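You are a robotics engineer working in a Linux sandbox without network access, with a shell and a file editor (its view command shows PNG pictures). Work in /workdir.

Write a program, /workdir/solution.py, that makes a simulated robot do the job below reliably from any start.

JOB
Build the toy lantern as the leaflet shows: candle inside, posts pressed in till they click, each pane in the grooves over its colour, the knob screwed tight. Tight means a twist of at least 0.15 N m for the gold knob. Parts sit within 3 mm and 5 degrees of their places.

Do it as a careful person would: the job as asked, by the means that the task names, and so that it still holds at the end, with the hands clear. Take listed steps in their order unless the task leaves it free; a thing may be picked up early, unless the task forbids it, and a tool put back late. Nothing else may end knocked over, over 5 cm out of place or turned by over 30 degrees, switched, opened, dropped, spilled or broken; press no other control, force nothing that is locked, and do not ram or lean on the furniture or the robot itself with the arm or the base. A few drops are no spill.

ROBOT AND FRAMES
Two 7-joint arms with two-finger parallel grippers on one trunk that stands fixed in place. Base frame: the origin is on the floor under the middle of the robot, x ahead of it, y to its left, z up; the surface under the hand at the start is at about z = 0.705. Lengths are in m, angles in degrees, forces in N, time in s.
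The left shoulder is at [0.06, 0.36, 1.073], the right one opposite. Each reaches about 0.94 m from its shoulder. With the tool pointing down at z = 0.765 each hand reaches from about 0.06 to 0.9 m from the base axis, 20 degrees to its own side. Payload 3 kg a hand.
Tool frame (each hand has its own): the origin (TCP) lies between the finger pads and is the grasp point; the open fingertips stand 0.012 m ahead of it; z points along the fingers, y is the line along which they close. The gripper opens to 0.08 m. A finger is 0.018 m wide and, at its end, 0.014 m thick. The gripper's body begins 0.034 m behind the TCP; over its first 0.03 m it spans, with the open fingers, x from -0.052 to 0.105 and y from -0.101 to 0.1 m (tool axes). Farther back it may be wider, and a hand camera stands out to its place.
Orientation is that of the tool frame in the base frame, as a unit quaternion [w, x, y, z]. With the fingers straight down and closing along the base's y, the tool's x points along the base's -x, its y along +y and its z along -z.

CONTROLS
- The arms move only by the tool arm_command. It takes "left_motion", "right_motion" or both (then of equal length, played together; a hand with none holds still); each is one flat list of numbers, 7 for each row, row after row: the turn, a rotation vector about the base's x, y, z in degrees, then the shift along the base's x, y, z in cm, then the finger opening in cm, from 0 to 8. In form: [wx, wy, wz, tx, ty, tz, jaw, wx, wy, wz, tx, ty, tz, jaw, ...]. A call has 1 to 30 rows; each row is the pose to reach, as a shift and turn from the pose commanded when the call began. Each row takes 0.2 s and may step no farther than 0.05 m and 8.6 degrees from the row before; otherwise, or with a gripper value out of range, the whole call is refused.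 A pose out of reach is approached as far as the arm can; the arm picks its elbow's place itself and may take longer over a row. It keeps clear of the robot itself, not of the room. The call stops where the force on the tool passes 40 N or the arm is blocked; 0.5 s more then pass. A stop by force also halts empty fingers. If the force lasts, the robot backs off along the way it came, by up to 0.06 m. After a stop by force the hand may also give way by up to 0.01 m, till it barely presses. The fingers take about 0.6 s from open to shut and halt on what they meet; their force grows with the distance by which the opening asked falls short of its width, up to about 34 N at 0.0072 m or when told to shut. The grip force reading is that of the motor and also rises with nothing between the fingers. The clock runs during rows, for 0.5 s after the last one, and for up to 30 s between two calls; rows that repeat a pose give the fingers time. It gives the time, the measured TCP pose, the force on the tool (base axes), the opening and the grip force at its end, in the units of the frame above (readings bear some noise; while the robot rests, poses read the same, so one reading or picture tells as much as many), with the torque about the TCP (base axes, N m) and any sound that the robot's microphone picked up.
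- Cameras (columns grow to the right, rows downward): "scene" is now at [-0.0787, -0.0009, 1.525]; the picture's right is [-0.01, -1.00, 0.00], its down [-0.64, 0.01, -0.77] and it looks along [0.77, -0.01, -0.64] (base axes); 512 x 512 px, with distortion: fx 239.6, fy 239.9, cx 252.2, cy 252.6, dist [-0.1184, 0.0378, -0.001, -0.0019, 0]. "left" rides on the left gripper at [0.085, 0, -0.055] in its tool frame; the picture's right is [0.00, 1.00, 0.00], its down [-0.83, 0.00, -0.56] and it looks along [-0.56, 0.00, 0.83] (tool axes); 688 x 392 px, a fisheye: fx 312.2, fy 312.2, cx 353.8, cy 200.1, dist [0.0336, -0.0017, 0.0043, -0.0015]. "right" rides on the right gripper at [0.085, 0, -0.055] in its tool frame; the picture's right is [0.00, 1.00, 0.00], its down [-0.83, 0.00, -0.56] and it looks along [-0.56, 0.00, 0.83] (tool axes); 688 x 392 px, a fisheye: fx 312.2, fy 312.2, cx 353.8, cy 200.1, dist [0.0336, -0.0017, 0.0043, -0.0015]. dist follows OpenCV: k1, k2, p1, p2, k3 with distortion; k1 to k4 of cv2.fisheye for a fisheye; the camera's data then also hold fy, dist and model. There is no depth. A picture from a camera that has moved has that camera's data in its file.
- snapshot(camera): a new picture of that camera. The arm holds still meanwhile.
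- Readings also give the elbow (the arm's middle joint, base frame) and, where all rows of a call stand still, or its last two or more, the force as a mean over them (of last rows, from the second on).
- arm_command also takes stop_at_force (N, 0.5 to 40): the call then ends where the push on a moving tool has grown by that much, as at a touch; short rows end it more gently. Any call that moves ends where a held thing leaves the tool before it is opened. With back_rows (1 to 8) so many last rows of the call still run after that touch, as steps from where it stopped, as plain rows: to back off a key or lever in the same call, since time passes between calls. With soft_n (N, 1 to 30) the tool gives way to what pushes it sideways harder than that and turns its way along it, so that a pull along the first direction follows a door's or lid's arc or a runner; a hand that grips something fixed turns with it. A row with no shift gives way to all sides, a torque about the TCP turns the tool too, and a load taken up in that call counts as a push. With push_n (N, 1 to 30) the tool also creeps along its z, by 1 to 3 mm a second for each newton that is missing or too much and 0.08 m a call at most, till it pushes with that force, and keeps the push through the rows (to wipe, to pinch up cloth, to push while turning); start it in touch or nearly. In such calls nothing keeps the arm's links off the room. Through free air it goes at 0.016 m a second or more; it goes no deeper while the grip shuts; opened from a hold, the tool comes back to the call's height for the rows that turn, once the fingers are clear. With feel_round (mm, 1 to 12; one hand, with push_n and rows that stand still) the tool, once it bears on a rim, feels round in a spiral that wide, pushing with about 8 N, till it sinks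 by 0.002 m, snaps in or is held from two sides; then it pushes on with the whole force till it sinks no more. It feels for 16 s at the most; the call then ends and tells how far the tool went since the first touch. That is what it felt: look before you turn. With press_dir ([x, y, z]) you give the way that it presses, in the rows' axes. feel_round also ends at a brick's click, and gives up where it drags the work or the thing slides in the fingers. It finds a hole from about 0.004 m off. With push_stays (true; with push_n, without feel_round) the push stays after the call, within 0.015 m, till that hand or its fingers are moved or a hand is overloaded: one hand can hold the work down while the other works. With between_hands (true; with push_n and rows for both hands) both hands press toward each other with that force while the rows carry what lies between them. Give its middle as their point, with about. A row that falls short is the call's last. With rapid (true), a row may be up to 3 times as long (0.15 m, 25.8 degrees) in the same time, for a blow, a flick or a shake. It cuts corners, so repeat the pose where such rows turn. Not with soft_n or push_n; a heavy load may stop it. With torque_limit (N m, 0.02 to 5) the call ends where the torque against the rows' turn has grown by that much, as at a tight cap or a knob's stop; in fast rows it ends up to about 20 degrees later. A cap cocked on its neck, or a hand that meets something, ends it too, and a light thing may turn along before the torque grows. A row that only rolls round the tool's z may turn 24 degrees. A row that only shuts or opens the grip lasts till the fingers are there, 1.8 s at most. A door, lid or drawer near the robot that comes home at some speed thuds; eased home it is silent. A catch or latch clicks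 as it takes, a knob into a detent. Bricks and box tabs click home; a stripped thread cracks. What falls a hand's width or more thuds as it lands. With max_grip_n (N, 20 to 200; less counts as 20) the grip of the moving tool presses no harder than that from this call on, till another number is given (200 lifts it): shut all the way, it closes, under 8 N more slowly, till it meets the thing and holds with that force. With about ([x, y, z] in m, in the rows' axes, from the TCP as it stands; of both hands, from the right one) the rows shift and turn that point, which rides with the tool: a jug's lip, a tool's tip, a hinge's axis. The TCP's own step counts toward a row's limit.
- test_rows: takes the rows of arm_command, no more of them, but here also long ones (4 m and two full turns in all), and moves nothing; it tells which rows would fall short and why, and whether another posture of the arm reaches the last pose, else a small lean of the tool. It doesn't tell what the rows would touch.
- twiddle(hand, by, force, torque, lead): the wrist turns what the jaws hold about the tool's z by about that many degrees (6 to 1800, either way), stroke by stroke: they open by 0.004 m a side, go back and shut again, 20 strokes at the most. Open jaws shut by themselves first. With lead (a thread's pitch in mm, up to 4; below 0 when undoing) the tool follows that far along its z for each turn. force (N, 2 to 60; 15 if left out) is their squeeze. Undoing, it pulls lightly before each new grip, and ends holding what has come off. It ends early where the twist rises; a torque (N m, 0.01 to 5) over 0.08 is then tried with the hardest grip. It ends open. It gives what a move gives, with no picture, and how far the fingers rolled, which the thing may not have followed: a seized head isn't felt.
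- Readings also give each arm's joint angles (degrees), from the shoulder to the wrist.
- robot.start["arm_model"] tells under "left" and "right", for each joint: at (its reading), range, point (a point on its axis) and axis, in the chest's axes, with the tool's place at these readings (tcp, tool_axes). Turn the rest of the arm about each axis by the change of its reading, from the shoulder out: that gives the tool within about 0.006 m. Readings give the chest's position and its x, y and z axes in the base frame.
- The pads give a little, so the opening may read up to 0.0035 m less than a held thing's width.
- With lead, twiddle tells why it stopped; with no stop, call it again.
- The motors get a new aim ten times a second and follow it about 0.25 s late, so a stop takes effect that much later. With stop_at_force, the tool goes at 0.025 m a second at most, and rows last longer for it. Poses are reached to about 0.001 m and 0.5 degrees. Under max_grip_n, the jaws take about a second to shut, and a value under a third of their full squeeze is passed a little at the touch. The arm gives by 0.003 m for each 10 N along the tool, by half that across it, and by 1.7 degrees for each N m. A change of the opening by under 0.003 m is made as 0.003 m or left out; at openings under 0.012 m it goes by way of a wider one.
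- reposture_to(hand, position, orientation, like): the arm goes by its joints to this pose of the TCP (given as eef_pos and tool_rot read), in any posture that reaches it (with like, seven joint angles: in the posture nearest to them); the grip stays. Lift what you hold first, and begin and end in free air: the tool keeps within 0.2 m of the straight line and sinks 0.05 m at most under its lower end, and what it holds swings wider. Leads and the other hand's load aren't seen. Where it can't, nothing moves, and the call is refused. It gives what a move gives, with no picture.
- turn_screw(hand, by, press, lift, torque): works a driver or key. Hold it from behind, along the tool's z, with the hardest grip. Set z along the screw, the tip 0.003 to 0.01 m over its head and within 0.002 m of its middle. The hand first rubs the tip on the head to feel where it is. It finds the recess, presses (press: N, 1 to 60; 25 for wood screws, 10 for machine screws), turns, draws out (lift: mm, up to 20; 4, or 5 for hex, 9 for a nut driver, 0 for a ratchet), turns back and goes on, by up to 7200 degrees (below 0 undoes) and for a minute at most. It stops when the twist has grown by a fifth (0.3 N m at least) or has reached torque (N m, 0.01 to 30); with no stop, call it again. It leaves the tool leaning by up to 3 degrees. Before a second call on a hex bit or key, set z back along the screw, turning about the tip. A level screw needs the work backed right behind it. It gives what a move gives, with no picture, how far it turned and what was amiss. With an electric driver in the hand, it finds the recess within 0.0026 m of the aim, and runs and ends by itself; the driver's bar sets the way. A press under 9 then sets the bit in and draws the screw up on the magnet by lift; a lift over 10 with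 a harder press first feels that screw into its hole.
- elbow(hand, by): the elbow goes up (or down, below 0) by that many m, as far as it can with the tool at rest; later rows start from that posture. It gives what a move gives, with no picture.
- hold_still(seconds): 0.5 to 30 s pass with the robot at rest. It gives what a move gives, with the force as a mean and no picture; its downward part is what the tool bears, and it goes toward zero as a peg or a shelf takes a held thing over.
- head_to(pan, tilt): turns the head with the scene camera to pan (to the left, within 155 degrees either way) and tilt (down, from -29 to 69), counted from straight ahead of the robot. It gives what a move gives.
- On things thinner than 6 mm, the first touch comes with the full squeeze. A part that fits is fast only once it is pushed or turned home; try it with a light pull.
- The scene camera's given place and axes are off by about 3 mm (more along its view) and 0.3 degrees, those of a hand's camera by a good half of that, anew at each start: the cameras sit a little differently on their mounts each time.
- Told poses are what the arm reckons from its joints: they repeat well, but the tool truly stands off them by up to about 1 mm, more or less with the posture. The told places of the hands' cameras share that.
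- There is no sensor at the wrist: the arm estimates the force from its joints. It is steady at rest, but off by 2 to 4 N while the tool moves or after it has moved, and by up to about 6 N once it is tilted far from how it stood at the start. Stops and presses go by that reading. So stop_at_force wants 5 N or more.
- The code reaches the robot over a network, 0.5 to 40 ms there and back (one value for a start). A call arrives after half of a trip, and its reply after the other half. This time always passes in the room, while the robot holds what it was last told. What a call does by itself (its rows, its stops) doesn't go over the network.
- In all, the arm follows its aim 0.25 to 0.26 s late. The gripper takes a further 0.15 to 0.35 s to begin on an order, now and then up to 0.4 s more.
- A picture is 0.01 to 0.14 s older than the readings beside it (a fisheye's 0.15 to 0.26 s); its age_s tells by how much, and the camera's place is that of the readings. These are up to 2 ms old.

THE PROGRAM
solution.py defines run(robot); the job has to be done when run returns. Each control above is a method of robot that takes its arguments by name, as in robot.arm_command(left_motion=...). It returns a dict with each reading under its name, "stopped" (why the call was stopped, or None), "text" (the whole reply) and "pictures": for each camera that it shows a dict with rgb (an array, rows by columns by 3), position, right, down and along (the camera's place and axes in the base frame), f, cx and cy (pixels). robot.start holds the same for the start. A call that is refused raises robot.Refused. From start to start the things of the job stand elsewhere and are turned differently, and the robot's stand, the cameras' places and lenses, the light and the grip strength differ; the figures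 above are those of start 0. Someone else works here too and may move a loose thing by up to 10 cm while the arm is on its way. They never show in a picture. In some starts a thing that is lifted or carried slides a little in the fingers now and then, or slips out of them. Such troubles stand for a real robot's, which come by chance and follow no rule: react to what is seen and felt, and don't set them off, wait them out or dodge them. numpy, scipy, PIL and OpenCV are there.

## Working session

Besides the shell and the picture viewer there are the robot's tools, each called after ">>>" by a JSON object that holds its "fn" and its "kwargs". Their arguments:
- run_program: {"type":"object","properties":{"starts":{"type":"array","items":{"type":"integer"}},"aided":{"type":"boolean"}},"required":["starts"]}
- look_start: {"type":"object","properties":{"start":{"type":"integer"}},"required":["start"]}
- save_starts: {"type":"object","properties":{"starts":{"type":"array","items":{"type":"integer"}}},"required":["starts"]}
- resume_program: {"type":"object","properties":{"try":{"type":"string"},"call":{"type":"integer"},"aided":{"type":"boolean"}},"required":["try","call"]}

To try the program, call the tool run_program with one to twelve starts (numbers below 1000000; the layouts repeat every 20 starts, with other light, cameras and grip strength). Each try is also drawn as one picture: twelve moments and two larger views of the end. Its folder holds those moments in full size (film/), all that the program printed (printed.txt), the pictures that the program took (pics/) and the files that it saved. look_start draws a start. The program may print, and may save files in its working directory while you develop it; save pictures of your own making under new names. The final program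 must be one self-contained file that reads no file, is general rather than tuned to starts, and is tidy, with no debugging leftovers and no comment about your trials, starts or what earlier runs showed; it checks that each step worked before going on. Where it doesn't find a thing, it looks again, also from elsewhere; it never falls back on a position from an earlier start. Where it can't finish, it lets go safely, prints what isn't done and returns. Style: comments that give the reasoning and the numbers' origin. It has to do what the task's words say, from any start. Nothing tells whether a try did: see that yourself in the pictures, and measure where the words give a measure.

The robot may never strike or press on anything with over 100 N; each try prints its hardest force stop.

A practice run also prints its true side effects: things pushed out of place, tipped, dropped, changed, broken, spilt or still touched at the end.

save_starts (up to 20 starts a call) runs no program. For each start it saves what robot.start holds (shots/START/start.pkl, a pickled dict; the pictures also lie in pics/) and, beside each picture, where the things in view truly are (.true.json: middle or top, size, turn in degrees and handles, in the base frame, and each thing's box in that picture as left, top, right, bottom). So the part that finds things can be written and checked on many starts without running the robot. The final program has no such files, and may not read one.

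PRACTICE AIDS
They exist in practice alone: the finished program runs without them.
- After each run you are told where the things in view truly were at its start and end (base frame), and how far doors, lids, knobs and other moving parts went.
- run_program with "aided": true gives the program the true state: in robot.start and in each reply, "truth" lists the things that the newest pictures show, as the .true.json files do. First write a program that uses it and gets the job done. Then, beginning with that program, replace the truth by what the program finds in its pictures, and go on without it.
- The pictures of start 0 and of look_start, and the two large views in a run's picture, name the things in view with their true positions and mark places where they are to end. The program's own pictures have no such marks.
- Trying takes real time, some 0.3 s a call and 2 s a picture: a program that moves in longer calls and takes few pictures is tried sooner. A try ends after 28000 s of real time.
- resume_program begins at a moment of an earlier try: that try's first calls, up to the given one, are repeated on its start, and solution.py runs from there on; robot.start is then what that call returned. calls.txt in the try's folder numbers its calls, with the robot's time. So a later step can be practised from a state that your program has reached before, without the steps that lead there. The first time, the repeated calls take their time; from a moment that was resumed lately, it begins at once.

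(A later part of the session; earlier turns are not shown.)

```bash
cd /workdir; cat > dev/t34.py <<'E'
import glob,re,os,numpy as np,sys
D=[]
for d in sorted(glob.glob('/workdir/runs/0[2-9]*')):
    if not any(a in d for a in sys.argv[1:]): continue
    s=open(d+'/log.txt').read()
    if '> screw' not in s: continue
    i=s.index('> screw'); pat=r'c(\d+) t\d+ (\w) \[(.*?)\] F (.*?) Tz (\S+) w (\S+)'
    b=re.findall(pat,s[i:].split('< screw')[0])[:50]; who=b[0][1]
    a=np.array([float(r[4]) for r in re.findall(pat,s[:i]) if r[1]==who]); k=np.array([float(r[4]) for r in b])
    print(d[-12:],who,'before: n %d median %.3f sd %.3f halves %.2f %.2f | screwing mean %.3f sd %.3f'%(len(a),np.median(a),a.std(),np.median(a[:len(a)//2]),np.median(a[len(a)//2:]),k.mean(),k.std())); D.append(k.mean()-np.median(a))
print(np.mean(D),np.std(D),np.min(D),np.max(D))
E
python3 dev/t34.py 036_ 039_ | tail -23
```

```text
036_start420 l before: n 111 median 0.120 sd 0.095 halves 0.11 0.14 | screwing mean 0.070 sd 0.088
036_start425 l before: n 109 median 0.090 sd 0.059 halves 0.09 0.09 | screwing mean 0.040 sd 0.063
036_start428 l before: n 105 median 0.000 sd 0.077 halves 0.00 0.01 | screwing mean -0.014 sd 0.079
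036_start431 l before: n 108 median 0.045 sd 0.114 halves 0.05 0.04 | screwing mean -0.029 sd 0.085
036_start432 l before: n 103 median 0.020 sd 0.057 halves 0.03 0.01 | screwing mean 0.031 sd 0.059
036_start433 l before: n 122 median -0.095 sd 0.070 halves -0.08 -0.10 | screwing mean -0.136 sd 0.082
036_start434 l before: n 94 median 0.110 sd 0.108 halves 0.11 0.11 | screwing mean 0.078 sd 0.059
036_start435 l before: n 113 median 0.010 sd 0.075 halves 0.02 0.00 | screwing mean 0.009 sd 0.072
036_start436 l before: n 126 median 0.005 sd 0.092 halves 0.00 0.01 | screwing mean 0.083 sd 0.079
036_start437 l before: n 162 median -0.045 sd 0.064 halves -0.07 -0.02 | screwing mean -0.056 sd 0.050
036_start438 l before: n 97 median 0.020 sd 0.080 halves 0.00 0.05 | screwing mean 0.165 sd 0.042
036_start447 l before: n 136 median -0.050 sd 0.091 halves -0.03 -0.06 | screwing mean -0.078 sd 0.092
039_start510 l before: n 129 median -0.030 sd 0.063 halves -0.02 -0.03 | screwing mean -0.068 sd 0.054
039_start511 l before: n 112 median -0.090 sd 0.115 halves -0.08 -0.10 | screwing mean -0.100 sd 0.101
039_start512 l before: n 112 median -0.020 sd 0.091 halves -0.03 -0.01 | screwing mean -0.032 sd 0.063
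039_start513 l before: n 124 median -0.050 sd 0.077 halves -0.04 -0.05 | screwing mean -0.030 sd 0.071
039_start514 l before: n 97 median 0.010 sd 0.084 halves 0.03 0.00 | screwing mean -0.027 sd 0.073
039_start515 l before: n 107 median 0.070 sd 0.077 halves 0.07 0.06 | screwing mean -0.041 sd 0.058
039_start516 l before: n 126 median 0.105 sd 0.089 halves 0.10 0.11 | screwing mean 0.091 sd 0.063
039_start517 l before: n 168 median 0.115 sd 0.105 halves 0.16 0.08 | screwing mean 0.053 sd 0.065
039_start518 l before: n 103 median 0.090 sd 0.073 halves 0.10 0.09 | screwing mean 0.021 sd 0.054
039_start519 r before: n 150 median 0.090 sd 0.095 halves 0.06 0.10 | screwing mean 0.072 sd 0.057
-0.018981818181818183 0.05147931302398554 -0.11080000000000001 0.14459999999999998
```

```bash
cd /workdir && cat > dev/t35.py <<'E'
import glob,re,os,numpy as np,sys
for d in sorted(glob.glob('/workdir/runs/0[2-9]*')):
    if not any(a in d for a in sys.argv[1:]): continue
    s=open(d+'/log.txt').read()
    if '> screw' not in s: continue
    i=s.index('> screw'); pat=r'c(\d+) t\d+ (\w) \[(.*?)\] F (.*?) Tz (\S+) w (\S+)'
    t=s[i:].split('< screw')[0]; t=t[:t.rindex('> regrip')] if t.count('> regrip')<8 else '> regrip'.join(t.split('> regrip')[:8])
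    b=re.findall(pat,t); mid=-75 if b[0][1]=='l' else 75
    y=np.array([(float(r[2].split()[5])-mid+180)%360-180 for r in b]); k=np.array([float(r[4]) for r in b]); w=np.array([float(r[5]) for r in b])
    keep=np.r_[True,np.abs(np.diff(w))<3]
    f=lambda m:'%.2f±%.2f(%d)'%(k[m].mean(),k[m].std()/np.sqrt(max(m.sum()-1,1)),m.sum())
    h=np.arange(len(k))<len(k)/2
    print(d[-12:],'start',f((y>120)&keep),'mid',f((abs(y)<100)&keep),'end',f((y<-120)&keep),'| early',f(h&keep),'late',f(~h&keep))
E
python3 dev/t35.py 036_ 039_ | tail -23
```

```text
036_start420 start 0.12±0.03(12) mid 0.09±0.02(13) end 0.02±0.01(19) | early 0.08±0.02(22) late 0.06±0.02(22)
036_start425 start 0.04±0.02(12) mid 0.02±0.02(13) end 0.05±0.02(19) | early 0.05±0.01(22) late 0.02±0.01(22)
036_start428 start 0.02±0.02(12) mid -0.03±0.02(13) end -0.05±0.02(19) | early -0.01±0.02(22) late -0.04±0.02(22)
036_start431 start -0.04±0.03(12) mid -0.05±0.02(13) end -0.04±0.02(19) | early -0.04±0.02(22) late -0.05±0.02(22)
036_start432 start 0.03±0.02(14) mid 0.10±0.02(30) end 0.03±0.01(21) | early 0.03±0.01(35) late 0.13±0.02(38)
036_start433 start -0.10±0.02(12) mid -0.10±0.03(13) end -0.16±0.01(19) | early -0.11±0.02(22) late -0.14±0.02(22)
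036_start434 start 0.09±0.02(12) mid 0.08±0.02(13) end 0.05±0.01(19) | early 0.08±0.01(22) late 0.07±0.01(22)
036_start435 start -0.03±0.02(14) mid 0.09±0.02(24) end 0.01±0.01(21) | early 0.00±0.01(29) late 0.06±0.02(30)
036_start436 start 0.09±0.02(14) mid 0.16±0.02(32) end 0.11±0.02(21) | early 0.08±0.02(33) late 0.17±0.02(36)
036_start437 start -0.07±0.02(12) mid -0.08±0.01(13) end -0.05±0.01(19) | early -0.05±0.01(22) late -0.07±0.01(22)
036_start438 start 0.18±0.01(12) mid 0.15±0.02(13) end 0.17±0.01(19) | early 0.18±0.01(22) late 0.16±0.01(22)
036_start447 start -0.12±0.02(12) mid -0.06±0.03(13) end -0.07±0.02(19) | early -0.09±0.02(22) late -0.07±0.02(22)
039_start510 start -0.04±0.02(12) mid -0.06±0.01(13) end -0.08±0.01(19) | early -0.07±0.01(22) late -0.05±0.01(22)
039_start511 start -0.12±0.02(12) mid -0.14±0.04(13) end -0.05±0.02(19) | early -0.11±0.03(22) late -0.08±0.02(22)
039_start512 start -0.01±0.02(12) mid -0.04±0.01(13) end -0.04±0.02(19) | early -0.03±0.01(22) late -0.03±0.02(22)
039_start513 start -0.08±0.01(12) mid -0.05±0.02(13) end -0.00±0.01(19) | early -0.04±0.02(22) late -0.04±0.01(22)
039_start514 start 0.01±0.02(12) mid -0.03±0.02(13) end -0.05±0.02(19) | early -0.05±0.02(22) late -0.01±0.01(22)
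039_start515 start -0.03±0.02(12) mid -0.02±0.02(13) end -0.07±0.01(19) | early -0.05±0.01(22) late -0.04±0.01(22)
039_start516 start 0.10±0.02(12) mid 0.11±0.02(13) end 0.08±0.01(19) | early 0.08±0.01(22) late 0.11±0.01(22)
039_start517 start 0.06±0.02(12) mid 0.07±0.01(13) end 0.05±0.02(19) | early 0.04±0.02(22) late 0.07±0.01(22)
039_start518 start 0.02±0.01(12) mid 0.03±0.02(13) end 0.03±0.01(19) | early 0.02±0.01(22) late 0.03±0.01(22)
039_start519 start 0.07±0.01(14) mid 0.09±0.02(14) end 0.06±0.01(21) | early 0.08±0.01(25) late 0.06±0.01(25)
```

```bash
cd /workdir && n=$(grep -n "c532 " runs/039_start519/log.txt | head -1 | cut -d: -f1); sed -n "$((n)),$((n+8))p" runs/039_start519/log.txt | cut -c1-170; grep -c "" runs/039_start519/log.txt; grep -h "see_lantern" runs/039_start51[0-8]/log.txt | awk '{print $NF}' | sort -n | awk '{a[NR]=$1} END{print NR, a[1],a[2],a[3],a[int(NR*.02)],a[int(NR*.1)],a[int(NR/2)]}'
```

```text
    c532 t749 r [714.8 -71.7 920.2 0.3 0.3 -165.2] F -3.2 -1.9 0.9 Tz 0.02 w 0.0 row 3 (right hand): the held thing left the tool   E 125 J -2 44 34 84 -26 60 -158
> survey 
    c534 t753 r [573.9 -98.4 992.4 -8.6 0.3 86.5] F 0.1 -0.9 2.1 Tz 0.14 w 79.9    E 136 J 8 13 23 114 -14 59 -49
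    c535 t756 r [460.1 -119.9 1019.5 0.2 14.9 -0.1] F -0.8 -1.2 2.6 Tz -0.12 w 79.9    E 139 J 9 -3 19 128 9 68 24
    c538 t759 r [660.0 -121.0 1020.0 0.0 14.9 0.0] F 0.4 -1.6 2.1 Tz -0.05 w 79.9    E 131 J 8 29 15 84 -2 82 23
    c541 t762 r [660.3 -420.5 1020.3 0.0 14.8 0.0] F 0.2 -2.2 0.5 Tz -0.08 w 79.9    E 134 J -10 21 5 95 -3 79 -4
    c544 t764 r [460.4 -420.9 1020.4 0.0 15.1 0.0] F -1.0 -1.8 1.4 Tz -0.05 w 79.9    E 140 J -11 -12 4 138 -2 69 -7
    c547 t766 l [459.6 120.0 1019.8 -0.3 15.1 0.2] F -0.2 0.8 0.7 Tz -0.03 w 79.9    E 133 J -62 38 98 127 -29 75 54
    c550 t769 l [660.2 119.4 1019.8 0.4 15.1 -0.2] F -1.3 0.2 -0.4 Tz -0.05 w 79.9    E 125 J -25 50 67 81 -36 90 42
955
342 0.57 0.60 0.60 0.61 0.77 0.90
```

```bash
cd /workdir && cat dev/build.sh && wc -l src/*.py
```

```text
#!/bin/bash
cd /workdir
if [ "$1" = final ]; then cat src/*.py > solution.py; else cat src/*.py dev/hooks.py $1 > solution.py; fi
python3 -m py_compile solution.py
  414 src/a_geom.py
   93 src/b_parts.py
  305 src/c_hand.py
  343 src/d_scene.py
  598 src/e_job.py
 1753 total
```

```bash
cd /workdir && cat -n src/e_job.py
```

```text
     1	
     2	
     3	# ---------------------------------------------------------------- the job
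     4	
     5	SURVEY = ((0.46, 0.12), (0.66, 0.12), (0.66, 0.42), (0.46, 0.42))  # mirrored for the right hand
     6	SURVEY_Z = 1.02  # over the leaflet, the tallest thing within reach
     7	PITCH, TURNS = 1.25 * MM, 6  # the knob's thread: 7.5 mm from where it takes to the seat
     8	SCREW_GRASP = 16 * MM  # high on the knob: fingertips that slide down past its lower edge can catch there
     9	SETTLE = 3  # rows at rest before a picture, which is up to 0.26 s older than the readings
    10	HAND_OVER = 400  # the trouble of passing a part from hand to hand: as much as a lean of 35 degrees
    11	LOW_ELBOW = 1.10  # at about shoulder height the elbow has swung far out, and goes on to sink to the table
    12	SLIDE = 31 * MM  # room kept under a carried part, which may slide down the pads this far before it drops
    13	
    14	
    15	class Job:
    16	    def __init__(self, robot):
    17	        self.hands = [Hand(robot, "left"), Hand(robot, "right")]
    18	        self.scene = Scene()
    19	        self.turned = 0  # how far the knob has run down its thread, in degrees
    20	
    21	    # ------------------------------------------------------------ getting about
    22	
    23	    def cruise(self, hand, tool):
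    24	        """The TCP's height at which the hand, turned like this, and its part clear everything."""
    25	        depth = 18 * MM - (hand_points(0.08, 0.08) @ tool[2, :3]).min()
    26	        if hand.holds:
    27	            points = carry(hand.grip, hand.holds.kind.points)
    28	            depth = max(depth, SLIDE + 5 * MM - (points @ tool[2, :3]).min())
    29	        return self.scene.top() + depth
    30	
    31	    def fly(self, hand, target, rest=0):
    32	        """Up, across and down, if the arm can. Tells whether it got there."""
    33	        z = max(self.cruise(hand, hand.now), self.cruise(hand, target))
    34	        corners = [at_height(each, z) for each in (hand.now, target) if each[2, 3] < z - MM]
    35	        return hand.reaches(*corners, target) and hand.go(*corners, target, rest=rest)
    36	
    37	    def park(self, hand, aside=0.42, height=SURVEY_Z):
    38	        """Take the hand to its own side. An arm that is stuck, or whose elbow has sagged, goes by its joints."""
    39	        spot = tool_at([0.46, aside * hand.side, height], 0, 15)
    40	        if not self.fly(hand, spot) or hand.elbow[2] < LOW_ELBOW:
    41	            hand.go(at_height(hand.now, height))
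    42	            hand.reposture(spot)
    43	        return alike(hand.now, spot, 0.02)
    44	
    45	    def travel(self, hand, target, rest=SETTLE):
    46	        """Fly to the target with the other hand out of the way."""
    47	        other = self.hands[hand is self.hands[0]]
    48	        aside = max(0.42, target[1, 3] * other.side + 0.32)
    49	        clear = other.holds or (other.now[1, 3] * other.side > aside - 0.04 and other.now[2, 3] > SURVEY_Z - 0.03)
    50	        if not clear and not self.park(other, aside):
    51	            raise FellShort(other)
    52	        if hand.elbow[2] > LOW_ELBOW and self.fly(hand, target, rest):
    53	            return
    54	        if not (self.park(hand) and self.fly(hand, target, rest)):  # the way may be open from there
    55	            hand.avoid(target)
    56	            raise FellShort(hand)
    57	
    58	    # ------------------------------------------------------------ looking
    59	
    60	    def pictures(self, hand, tools):
    61	        """A view from each of these poses that the hand can reach."""
    62	        views = []
    63	        for tool in tools:
    64	            with contextlib.suppress(FellShort):
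    65	                self.travel(hand, tool)
    66	                views.append(hand.look())
    67	        return views
    68	
    69	    def survey(self, attempt=0):
    70	        """Pictures of the whole table by every empty hand, as (hand, view), each attempt from other places."""
    71	        ahead, aside = ((0, 0), (-0.04, -0.16), (0.06, -0.08))[attempt % 3]
    72	        views = []
    73	        for hand in sorted(self.hands[::-1], key=lambda each: not each.holds):
    74	            if hand.holds:
    75	                self.park(hand)
    76	            else:
    77	                hand.jaw = 0.08
    78	                tools = [tool_at([x + ahead, (y + aside) * hand.side, SURVEY_Z], 0, 15) for x, y in SURVEY]
    79	                views += [(hand, view) for view in self.pictures(hand, tools)]
    80	        return views
    81	
    82	    def find_lantern(self):
    83	        """Survey the table, from other places if need be, till the lantern is found."""
    84	        for attempt in range(3):
    85	            views = self.survey(attempt)
    86	            if self.scene.find_lantern([view for _, view in views]):
    87	                return views
    88	        raise GiveUp("the lantern's base is not to be seen")
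    89	
    90	    def look_again(self, attempt=0):
    91	        views = [view for _, view in self.survey(attempt)]
    92	        self.scene.find_lantern(views)
    93	        self.scene.find_parts(views)
    94	
    95	    def begin(self):
    96	        """Find the base, measure on it how each camera sits, then find the parts."""
    97	        views = self.find_lantern()
    98	        for hand in self.hands[::-1]:
    99	            for _ in range(3):
   100	                close = self.pictures(hand, [tool_at(self.scene.base[:3, 3] + 0.14 * UP, yaw * hand.side)
   101	                                             for yaw in (0, 45, -45)])
   102	                base, share = calibrate(hand, close, self.scene.base) if len(close) > 1 else (None, 0)
   103	                if share > 0.7:
   104	                    self.scene.base = base
   105	                    break
   106	                hand.mount = np.zeros(6)
   107	                views = self.find_lantern()
   108	            else:
   109	                raise GiveUp("the cameras could not be checked on the base")
   110	        for hand, view in views:
   111	            view.set_mount(hand.mount)
   112	        views = [view for _, view in views]
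   113	        for attempt in (1, 2, None):
   114	            if self.scene.find_parts(views) or attempt is None:
   115	                break
   116	            views += [view for _, view in self.survey(attempt)]
   117	        self.scene.find_leaflet(views)
   118	        self.scene.remember(views)
   119	
   120	    def see_lantern(self, view, shape, shift, others=()):
   121	        """Update the lantern's pose from a picture. Tells whether it is there."""
   122	        scene = self.scene
   123	        guess = pose([*scene.base[:2, 3], BASE_Z], turn(z=yaw_of(scene.base)))
   124	        base, share = fit(shape, guess, [view], (shift, shift, 1, 0.1, 0.1, shift / 2),
   125	                          (12, 6, 3, 2) if shift > 2 else (4, 2), others)
   126	        if share > 0.45:  # it stands on the table: a fit that rises further has followed a roof that is off its pins
   127	            scene.base = at_height(base, min(base[2, 3], BASE_Z + 1.5 * MM))
   128	        return share > 0.45
   129	
   130	    def see_grip(self, hand, view):
   131	        """Check how the part lies in the fingers, held upright: its weight may have drawn it down the pads."""
   132	        part, others = hand.holds.part, self.scene.near(hand.now)
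   133	        frame = pose(view.tool[:3, 3], turn(z=hand.yaw(view.tool)))  # y along the closing line, z up
   134	        shape = moved(part.kind.shape, inverse(frame) @ view.tool @ hand.grip)
   135	        if part.kind in PANES:  # seen edge on, it shows only how it leans sideways
   136	            found, _ = fit(shape, frame, [view], (0.3, 0.2, 0.4, 0.3, 0.2, 0.5), (4, 2), others)
   137	        else:
   138	            spread = np.array([1.2, 0.4, 1, 0.3, 0.5, part.kind.period > 0])
   139	            found, share = fit(shape, frame, [view], spread, (6, 3, 2), others)
   140	            spread += [0, 0, 5, 0, 0, 0] if part.upright() else [3, 0, 5, 0, 5, 0]  # one that lay was carried askew
   141	            slid, slid_share = fit(shape, frame, [view], spread, (24, 12, 6, 3, 2), others)
   142	            if slid_share > share + 0.04:
   143	                found = slid
   144	        hand.grip = inverse(view.tool) @ found @ inverse(frame) @ view.tool @ hand.grip
   145	
   146	    # ------------------------------------------------------------ picking
   147	
   148	    def fetch(self, kind, place):
   149	        """Take a part of this kind out of its rack or off the table, and return the hand that holds it."""
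   150	        misses = 0
   151	        for attempt in range(12):
   152	            parts = [part for part in self.scene.loose if part.kind is kind]
   153	            hand, grasp = self.choose_grasp(parts, place)
   154	            planned = grasp and grasp.tool()
   155	            with contextlib.suppress(FellShort):  # the next choice avoids that pose
   156	                if parts and (not grasp or misses == 2):
   157	                    print(f"There is no room to grip the {kind.name}: it is drawn clear.")
   158	                    misses = 0
   159	                    self.drag_clear(parts[attempt % len(parts)], place)
   160	                elif grasp and self.sight(hand, grasp):
   161	                    if not alike(planned, grasp.tool(), 12 * MM, 10) or \
   162	                            trouble(hand, grasp.tool(), grasp, self.scene.relief(grasp.part)) >= TOO_MUCH:
   163	                        continue  # it stands otherwise than it seemed to from afar
   164	                    if not self.grip(hand, grasp):
   165	                        misses += 1
   166	                    elif holder := self.lift(hand, place):
   167	                        return holder
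   168	                print(f"Looking for the {kind.name} again.")
   169	                self.look_again(attempt)
   170	        raise GiveUp(f"no {kind.name} could be found and picked up")
   171	
   172	    def lift(self, hand, place):
   173	        """Raise the part just gripped. Returns the hand that then holds it upright, or None if it was put back."""
   174	        self.scene.loose.remove(hand.holds.part)
   175	        hand.rise(24 * MM)
   176	        holder = self.hand_on(hand, place) if hand.holds.handed_on else hand
   177	        if not holder:
   178	            self.put_back(hand)
   179	        return holder
   180	
   181	    def drag_clear(self, part, place):
   182	        """Press on a part that the fingers can't get round, and draw it to where they can."""
   183	        scene = self.scene
   184	        relief = scene.relief(part)
   185	        presses = [Press(part, yaw) for yaw in range(0, 360, 30)]
   186	        cost, hand, press = min(((trouble(hand, press.tool(), press, relief) + hand.intruding(press.tool()), hand, press)
   187	                                 for hand in self.hands for press in presses), key=lambda each: each[0])
   188	        if cost >= TOO_MUCH or not self.sight(hand, press):
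   189	            return
   190	        scene.loose.remove(part)
   191	        points = np.concatenate([carry(part.place, part.kind.cloud()) + 3 * MM * UP, carry(press.tool(), hand_points(0, 0))])
   192	        # Between the trays' corners there is surely table; beyond them may be its edge, or the toys.
   193	        spot = press.tool()[:2, 3]
   194	        known = np.array([spot, *(corner[:2] for piece, at in sum(scene.trays.values(), []) for corner in carry(at, piece.points))])
   195	        ends = [Part(part.kind, shifted(part.place, way)) for way in relief.open_ways(points)
   196	                if np.all((known.min(axis=0) - MM < spot + way[:2]) & (spot + way[:2] < known.max(axis=0) + MM))]
   197	        if ends:
   198	            _, grasp = self.choose_grasp(ends, place)
   199	            end, start = grasp.part if grasp else ends[len(ends) // 2], hand.now[2, 3]
   200	            hand.sink(shifted(press.tool(), -5 * MM * UP))
   201	            hand.drag((end.place - part.place)[:3, 3])
   202	            hand.go(at_height(hand.now, start), step=8 * MM)
   203	
   204	    def choose_seat(self, hand, grasp, grip, place, relief):
   205	        """Of the part's turns that look alike in its place, the one easiest for the hand, after its trouble."""
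   206	        kind = grasp.kind
   207	        liked = hand.middle + 110 if kind is KNOB else None  # with room for a first stroke
   208	        seats = [place @ pose(rotation=turn(z=yaw)) for yaw in range(0, 360, kind.period or 15)]
   209	        tools = [shifted(self.scene.base @ each @ inverse(grip), kind.short * UP) for each in seats]
   210	        return min(((trouble(hand, tool, grasp, relief, liked), each) for tool, each in zip(tools, seats)),
   211	                   key=lambda each: each[0])
   212	
   213	    def choose_grasp(self, parts, place):
   214	        """The empty hand and its grasp on one of the parts that are easiest, both where that is and where it goes.
   215	
   216	        Both are None if there is no room for the fingers round any of the parts."""
   217	        at_lantern, seat_trouble = self.scene.relief(), {}
   218	        busy = [(box(None, *each), hand.now) for hand in self.hands if hand.holds for each in hand_boxes(hand.width, hand.width)]
   219	        choices = [(TOO_MUCH, None, None)]
   220	        for part in parts:
   221	            relief = self.scene.relief(part, busy)
   222	            for hand, grasp in itertools.product([hand for hand in self.hands if not hand.holds], part.grasps()):
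   223	                tool, key = grasp.tool(), (hand, part.upright(), grasp.lean, grasp.height)
   224	                if key not in seat_trouble:
   225	                    seat_trouble[key] = HAND_OVER if grasp.handed_on else \
   226	                        self.choose_seat(hand, grasp, inverse(tool) @ part.place, place, at_lantern)[0]
   227	                choices.append((trouble(hand, tool, grasp, relief) + hand.intruding(tool) + seat_trouble[key]
   228	                                + HAND_OVER * grasp.shallow, hand, grasp))
   229	        return min(choices, key=lambda each: each[0])[1:]
   230	
   231	    def sight(self, hand, grasp):
   232	        """Look at the part from aside, then from just over it till two looks agree. False if it is gone."""
   233	        part, kind, tool = grasp.part, grasp.kind, grasp.tool()
   234	        hand.jaw = grasp.opening
   235	        if not (kind is POST and part.upright()):  # a standing post shows its turn best face on
   236	            tool = pose(tool[:3, 3], turn(z=np.copysign(35, hand.middle - hand.yaw(tool))) @ tool[:3, :3])
   237	        self.travel(hand, hand.eased(backed(tool, self.cruise(hand, tool) + 15 * MM)))
   238	        views = []
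   239	        for _ in range(4):
   240	            before, others = part.place, self.scene.near(part.place, but=part)
< truncated lines 241-336 >
... place, scene.relief())
   337	            if cost == np.inf:
   338	                break
   339	
   340	            def seated():
   341	                return scene.base @ chosen @ inverse(hand.grip)
   342	
   343	            high = backed(seated(), self.cruise(hand, seated()))
   344	            aside = high[:3, 1] * np.sign(-high[:3, 1] @ hand.outward(high))
   345	            views = self.pictures(hand, [hand.eased(shifted(high, 0.16 * broad * aside))])
   346	            if not views:
   347	                hand.avoid(high)
   348	                continue
   349	            self.see_grip(hand, views[0])
   350	            if not self.see_lantern(views[0], scene.lantern, 6, hand.load()):
   351	                self.find_lantern()
   352	                continue
   353	            hover = shifted(seated(), (kind.entry + SLIDE) * UP)
   354	            above = at_height(hover, max(hover[2, 3], hand.now[2, 3]))
   355	            if not (hand.reaches(above, seated()) and hand.go(above, hover, rest=SETTLE)):
   356	                hand.avoid(hover)
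   357	                continue
   358	            view = hand.look()
   359	            self.see_grip(hand, view)
   360	            if broad or self.see_lantern(view, scene.lantern, 2, hand.load()):
   361	                return seated()
   362	        return None
   363	
   364	    def enter(self, hand, seated):
   365	        """Start the part into its hole or grooves or onto the rod, feeling for it if it is blocked."""
   366	        kind, rim = hand.holds.kind, seated[2, 3] + hand.holds.kind.entry
   367	        hand.clicked, self.turned = False, 0
   368	        over = at_height(seated, rim + 2.5 * MM)
   369	        # The joints settle up to 0.5 mm off, so the aim is mended just over the rim.
   370	        free = hand.sink(over, 8, rest=2) and (apart(hand.now, over) < 0.4 * MM or hand.sink(over, rest=2))
   371	        if free:
   372	            hand.sink(at_height(seated, rim - min(kind.entry + 3 * MM, 14 * MM)))
   373	        touch = hand.now[2, 3]
   374	        if touch > rim + 6 * MM:  # it has slid in the fingers, and feeling round would only twist it there
   375	            return False
   376	        entered = rim - (2 if kind is KNOB else 3) * MM  # the knob's thread stops it 3.5 mm down the rod
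   377	        if touch > entered and not hand.clicked:
   378	            hand.play([hand.now] * 3, push_n=8, feel_round=3)
   379	        return hand.clicked or hand.now[2, 3] <= max(entered, touch - 2.8 * MM)
   380	
   381	    def press_home(self, hand, seated):
   382	        """Take a part that has entered the rest of the way down. Tells whether it may be let go."""
   383	        kind = hand.holds.kind
   384	        if kind is KNOB:
   385	            self.start_thread(hand, seated)
   386	            return True
   387	        end = seated[2, 3] + (kind.short or -3 * MM)
   388	        if hand.now[2, 3] > end + 5 * MM and not hand.clicked:
   389	            hand.sink(at_height(hand.now, end), 8)
   390	        if kind is POST:
   391	            for force in (12, 20, 30, 38):
   392	                if not hand.clicked:
   393	                    hand.play([hand.now] * 8, push_n=force)
   394	            return hand.clicked
   395	        if hand.now[2, 3] > end + 5 * MM:
   396	            hand.play([hand.now] * 10, push_n=10)
   397	        return kind not in PANES or hand.now[2, 3] < end + kind.entry / 2  # else it may have missed a groove
   398	
   399	    def holds_fast(self, hand, seated):
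   400	        """Draw the part back by 6 mm. If the lantern comes along with a post, or the roof with the knob,
   401	        the part is in after all and is set down again."""
   402	        kind, scene = hand.holds.kind, self.scene
   403	        if kind is KNOB:
   404	            self.start_thread(hand, seated)
   405	        start = hand.now
   406	        hand.unload()
   407	        hand.go(shifted(start, 6 * MM * UP), step=4 * MM, rest=SETTLE)
   408	        if kind not in (POST, KNOB):
   409	            return False
   410	        shape = scene.lantern if kind is POST else moved(ROOF.shape, seat(0, 0, 100))
   411	        found, share = fit(shape, shifted(scene.base, 3 * MM * UP), [hand.look()], (2, 2, 4, 1, 1, 15), others=hand.load())
   412	        if (found @ inverse(scene.base) @ start)[2, 3] - start[2, 3] < 3 * MM and share > 0.4:
   413	            return False
   414	        hand.sink(shifted(start, -2 * MM * UP))
   415	        return True
   416	
   417	    def put_in(self, hand, place):
   418	        """Two tries at getting the part home. If it won't go, it is put back to be taken anew."""
   419	        for _ in range(2):
   420	            seated = self.aim(hand, place)
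   421	            if seated is None:
   422	                hand.avoid(hand.holds.tool(), 0.01)
   423	                break
   424	            if (self.enter(hand, seated) and self.press_home(hand, seated)) or self.holds_fast(hand, seated):
   425	                return True
   426	        self.put_back(hand)
   427	        return False
   428	
   429	    def take_again(self, kind, place):
   430	        """Grip, with the tool upright, a part that stands at this place in the lantern but isn't home."""
   431	        scene = self.scene
   432	        part, relief = Part(kind, scene.base @ place), scene.relief()
   433	        hand, grasp = min(((hand, grasp) for hand in self.hands for grasp in part.grasps() if grasp.lean == 0),
   434	                          key=lambda each: trouble(each[0], each[1].tool(), each[1], relief))
   435	        hand.jaw = grasp.opening
   436	        self.travel(hand, at_height(grasp.tool(), part.heights().max() + 32 * MM))
   437	        self.see_lantern(hand.look(), scene.lantern + moved(kind.shape, place), 3)
   438	        part.place = scene.base @ place
   439	        if not self.grip(hand, grasp):
   440	            raise Slipped(hand)
   441	        return hand
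   442	
   443	    # ------------------------------------------------------------ the knob
   444	
   445	    def start_thread(self, hand, seated):
   446	        """Centre the knob on the rod and give it a first 40 degrees."""
   447	        hand.go(at_height(seated, hand.now[2, 3]), push_n=6)
   448	        self.turned -= hand.roll(-40, 8, push_n=6)
   449	
   450	    def screw(self, hand):
   451	        """Run the knob down its thread in strokes of the wrist, and tighten it. Tells whether it is tight.
   452	
   453	        A push keeps the light lantern from turning along (each newton is good for 0.02 N m) but
   454	        takes from the pads' hold on the knob, so several are tried."""
   455	        seated = np.array([*hand.now[:2, 3], BASE_Z + STEPS[-1][1][2, 3] + SCREW_GRASP])
   456	        first, level, pushes = len(hand.twists) - 3, None, itertools.cycle((12, 12, 12, 15, 9))
   457	        while self.turned < (TURNS + 2.5) * 360:
   458	            before = hand.yaw(hand.now)
   459	            room, free = before - hand.middle + 145, TURNS * 360 - 25 - self.turned
   460	            tight = False
   461	            if room < 35 or hand.now[2, 3] < seated[2] - 2 * MM:  # no room at the wrist, or the pads have slid down
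   462	                self.regrip(hand, seated + max(TURNS - self.turned / 360, 0) * PITCH * UP)
   463	                continue
   464	            if free > 5:
   465	                hand.roll(-min(room, free), push_n=6)
   466	            else:
   467	                level = np.median(hand.twists[first:]) if level is None else level  # while it still ran freely
   468	                tight = self.tighten(hand, level, next(pushes))
   469	            self.turned += max(before - hand.yaw(hand.now), 5)
   470	            if tight and self.turned > TURNS * 360 + 25:
   471	                hand.play([pose(hand.now[:3, 3], turn(z=3) @ hand.now[:3, :3])] * 6, push_n=6)  # take the strain off
   472	                hand.unload()
   473	                return True
   474	        return False
   475	
   476	    def regrip(self, hand, middle):
   477	        """Open, turn the wrist back as far as it goes and take the knob again."""
   478	        hand.unload()
   479	        knob, hand.holds = hand.holds, None
   480	        hand.set_jaw(knob.opening)
   481	        hand.go(tool_at(middle + 3 * MM * UP, hand.yaw(hand.now)))
   482	        hand.roll(hand.middle + 145 - hand.yaw(hand.now))
   483	        hand.go(tool_at(middle, hand.middle + 145))
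   484	        hand.holds = knob
   485	        hand.set_jaw(0)
   486	
   487	    @staticmethod
   488	    def tighten(hand, level, push):
   489	        """Turn on by 15 degrees, and tell whether the knob holds against the twist asked for.
   490	
   491	        Each move shifts the twist's reading by chance, by some 0.08 N m. So a high reading is
   492	        followed by small steps, and the mean of eight must lie 0.21 N m over the free-running
   493	        level: the 0.15 N m asked for and twice the mean's scatter."""
   494	        for count in range(1, 9):
   495	            hand.play([pose(hand.now[:3, 3], turn(z=-(2 if count > 1 else 15) * share) @ hand.now[:3, :3])
   496	                       for share in (0.5, 1, 1)], push_n=push)
   497	            if np.mean(hand.twists[-count:]) - level < 0.09 + 0.12 * count / 8:
   498	                return False
   499	        return True
   500	
   501	    # ------------------------------------------------------------ checking
   502	
   503	    def inspect(self, hand, kind, place):
   504	        """How high the part stands over its seat, or None if it isn't there, seen from up to three sides."""
   505	        scene = self.scene
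   506	        seat_now = scene.base @ place
   507	        x, y = (seat_now - scene.base)[:2, 3]
   508	        # A pane has been seen edge on so far: it is looked at from across the lantern.
   509	        yaws = np.degrees(np.arctan2(y, x)) + np.array([-40, 40]) if kind in PANES else hand.middle + np.array([0, 90])
   510	        height = max(seat_now[2, 3] + kind.top + 42 * MM, self.cruise(hand, tool_at(UP, 0)))
   511	        liked = (hand.yaw(hand.now) + hand.middle) / 2
   512	        tools = sorted((tool_at([*seat_now[:2, 3], height], yaw) for yaw in yaws), key=lambda each: abs(hand.yaw(each) - liked))
   513	        for tool in [None] * (kind not in PANES) + tools:
   514	            for view in [hand.look()] if tool is None else self.pictures(hand, [tool]):
   515	                self.see_lantern(view, scene.lantern + moved(kind.shape, place), 3)
   516	                want, fits = scene.base @ place, []
   517	                for gap in np.arange(0, kind.entry + MM, 7 * MM):
   518	                    if not fits or fits[0][1] < 0.8:
   519	                        fits.append(fit(kind.shape, shifted(want, gap * UP), [view], (0.5, 0.5, 3, 0.3, 0.3, 0.3),
   520	                                        others=scene.near(want)))
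   521	                found, share = max(fits, key=lambda each: each[1] + 0.1 * (each is fits[0]))
   522	                if share > 0.5 and apart(found, want) < 3 * MM:
   523	                    return found[2, 3] - want[2, 3]
   524	        return None
   525	
   526	    def see_home(self, hand, kind, place, done):
   527	        """Check the part that was let go, and press or screw it on if need be. False if it isn't there.
   528	
   529	        done: whether the work on it ended well."""
   530	        for spiral in (3, 6, 9, None):
   531	            gap = self.inspect(hand, kind, place)
   532	            if gap is None:
   533	                return kind is POST and hand.clicked
   534	            if done and gap < 2.5 * MM:
   535	                return True
   536	            if not spiral or (kind is KNOB and done):
   537	                break
   538	            hand = self.take_again(kind, shifted(place, max(gap, 0) * UP))
   539	            if kind is KNOB:
   540	                self.turned = min(self.turned, (TURNS + 1.5 - gap / PITCH) * 360)  # the gap is known to 1.5 turns
   541	                done = self.screw(hand)
   542	            else:
   543	                hand.clicked, done = False, True
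   544	                hand.play([hand.now] * 3, push_n=10, feel_round=spiral)
   545	                self.press_home(hand, self.scene.base @ place @ inverse(hand.grip))
   546	                hand.unload()
   547	            self.let_go(hand)
   548	        raise GiveUp(f"the {kind.name} is in its place, but won't go home")
   549	
   550	    def build_in(self, kind, place):
   551	        """Fetch a part of this kind and put it into its place, till it is seen to sit there."""
   552	        for _ in range(6):
   553	            try:
   554	                hand = self.fetch(kind, place)
   555	                if not self.put_in(hand, place):
   556	                    continue
   557	                # A leaning hand can't screw: it lets go, and the knob is taken again.
   558	                done = kind is not KNOB or (tilt_of(hand.now) > 178 and self.screw(hand))
   559	                self.let_go(hand)
   560	            except Slipped as slip:
   561	                print(f"The {kind.name} slipped out of the fingers.")
   562	                hand, done = slip.args[0], kind not in (POST, KNOB)
   563	                hand.clicked = False
   564	                hand.set_jaw(min(kind.width + 18 * MM, 0.08))
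   565	                if apart(hand.now, self.scene.base @ place) > 30 * MM:  # else it may have dropped into its place
   566	                    self.look_again()
   567	                    continue
   568	            with contextlib.suppress(Slipped):
   569	                if self.see_home(hand, kind, place, done):
   570	                    self.scene.add(kind, place)
   571	                    return
   572	            print(f"The {kind.name} is not in its place.")
   573	            self.look_again()
   574	        raise GiveUp(f"the {kind.name} doesn't stay in the fingers or won't go into its place")
   575	
   576	    def build(self):
   577	        self.begin()
   578	        while self.scene.todo:
   579	            self.build_in(*self.scene.next_step())
   580	
   581	    def clear_away(self):
   582	        """Put down what is still held, and take both hands away."""
   583	        for hand in self.hands:
   584	            with contextlib.suppress(FellShort, Slipped):
   585	                if hand.holds:
   586	                    self.put_back(hand)
   587	            self.park(hand)
   588	
   589	
   590	def run(robot):
   591	    job = Job(robot)
   592	    try:
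   593	        job.build()
   594	        print("The lantern is built and its knob is tight.")
   595	    except (GiveUp, robot.Refused) as reason:
   596	        missing = ", ".join(kind.name for kind, _ in job.scene.todo)
   597	        print(f"Not finished: {reason}. Not built in: {missing}.")
   598	    job.clear_away()
```

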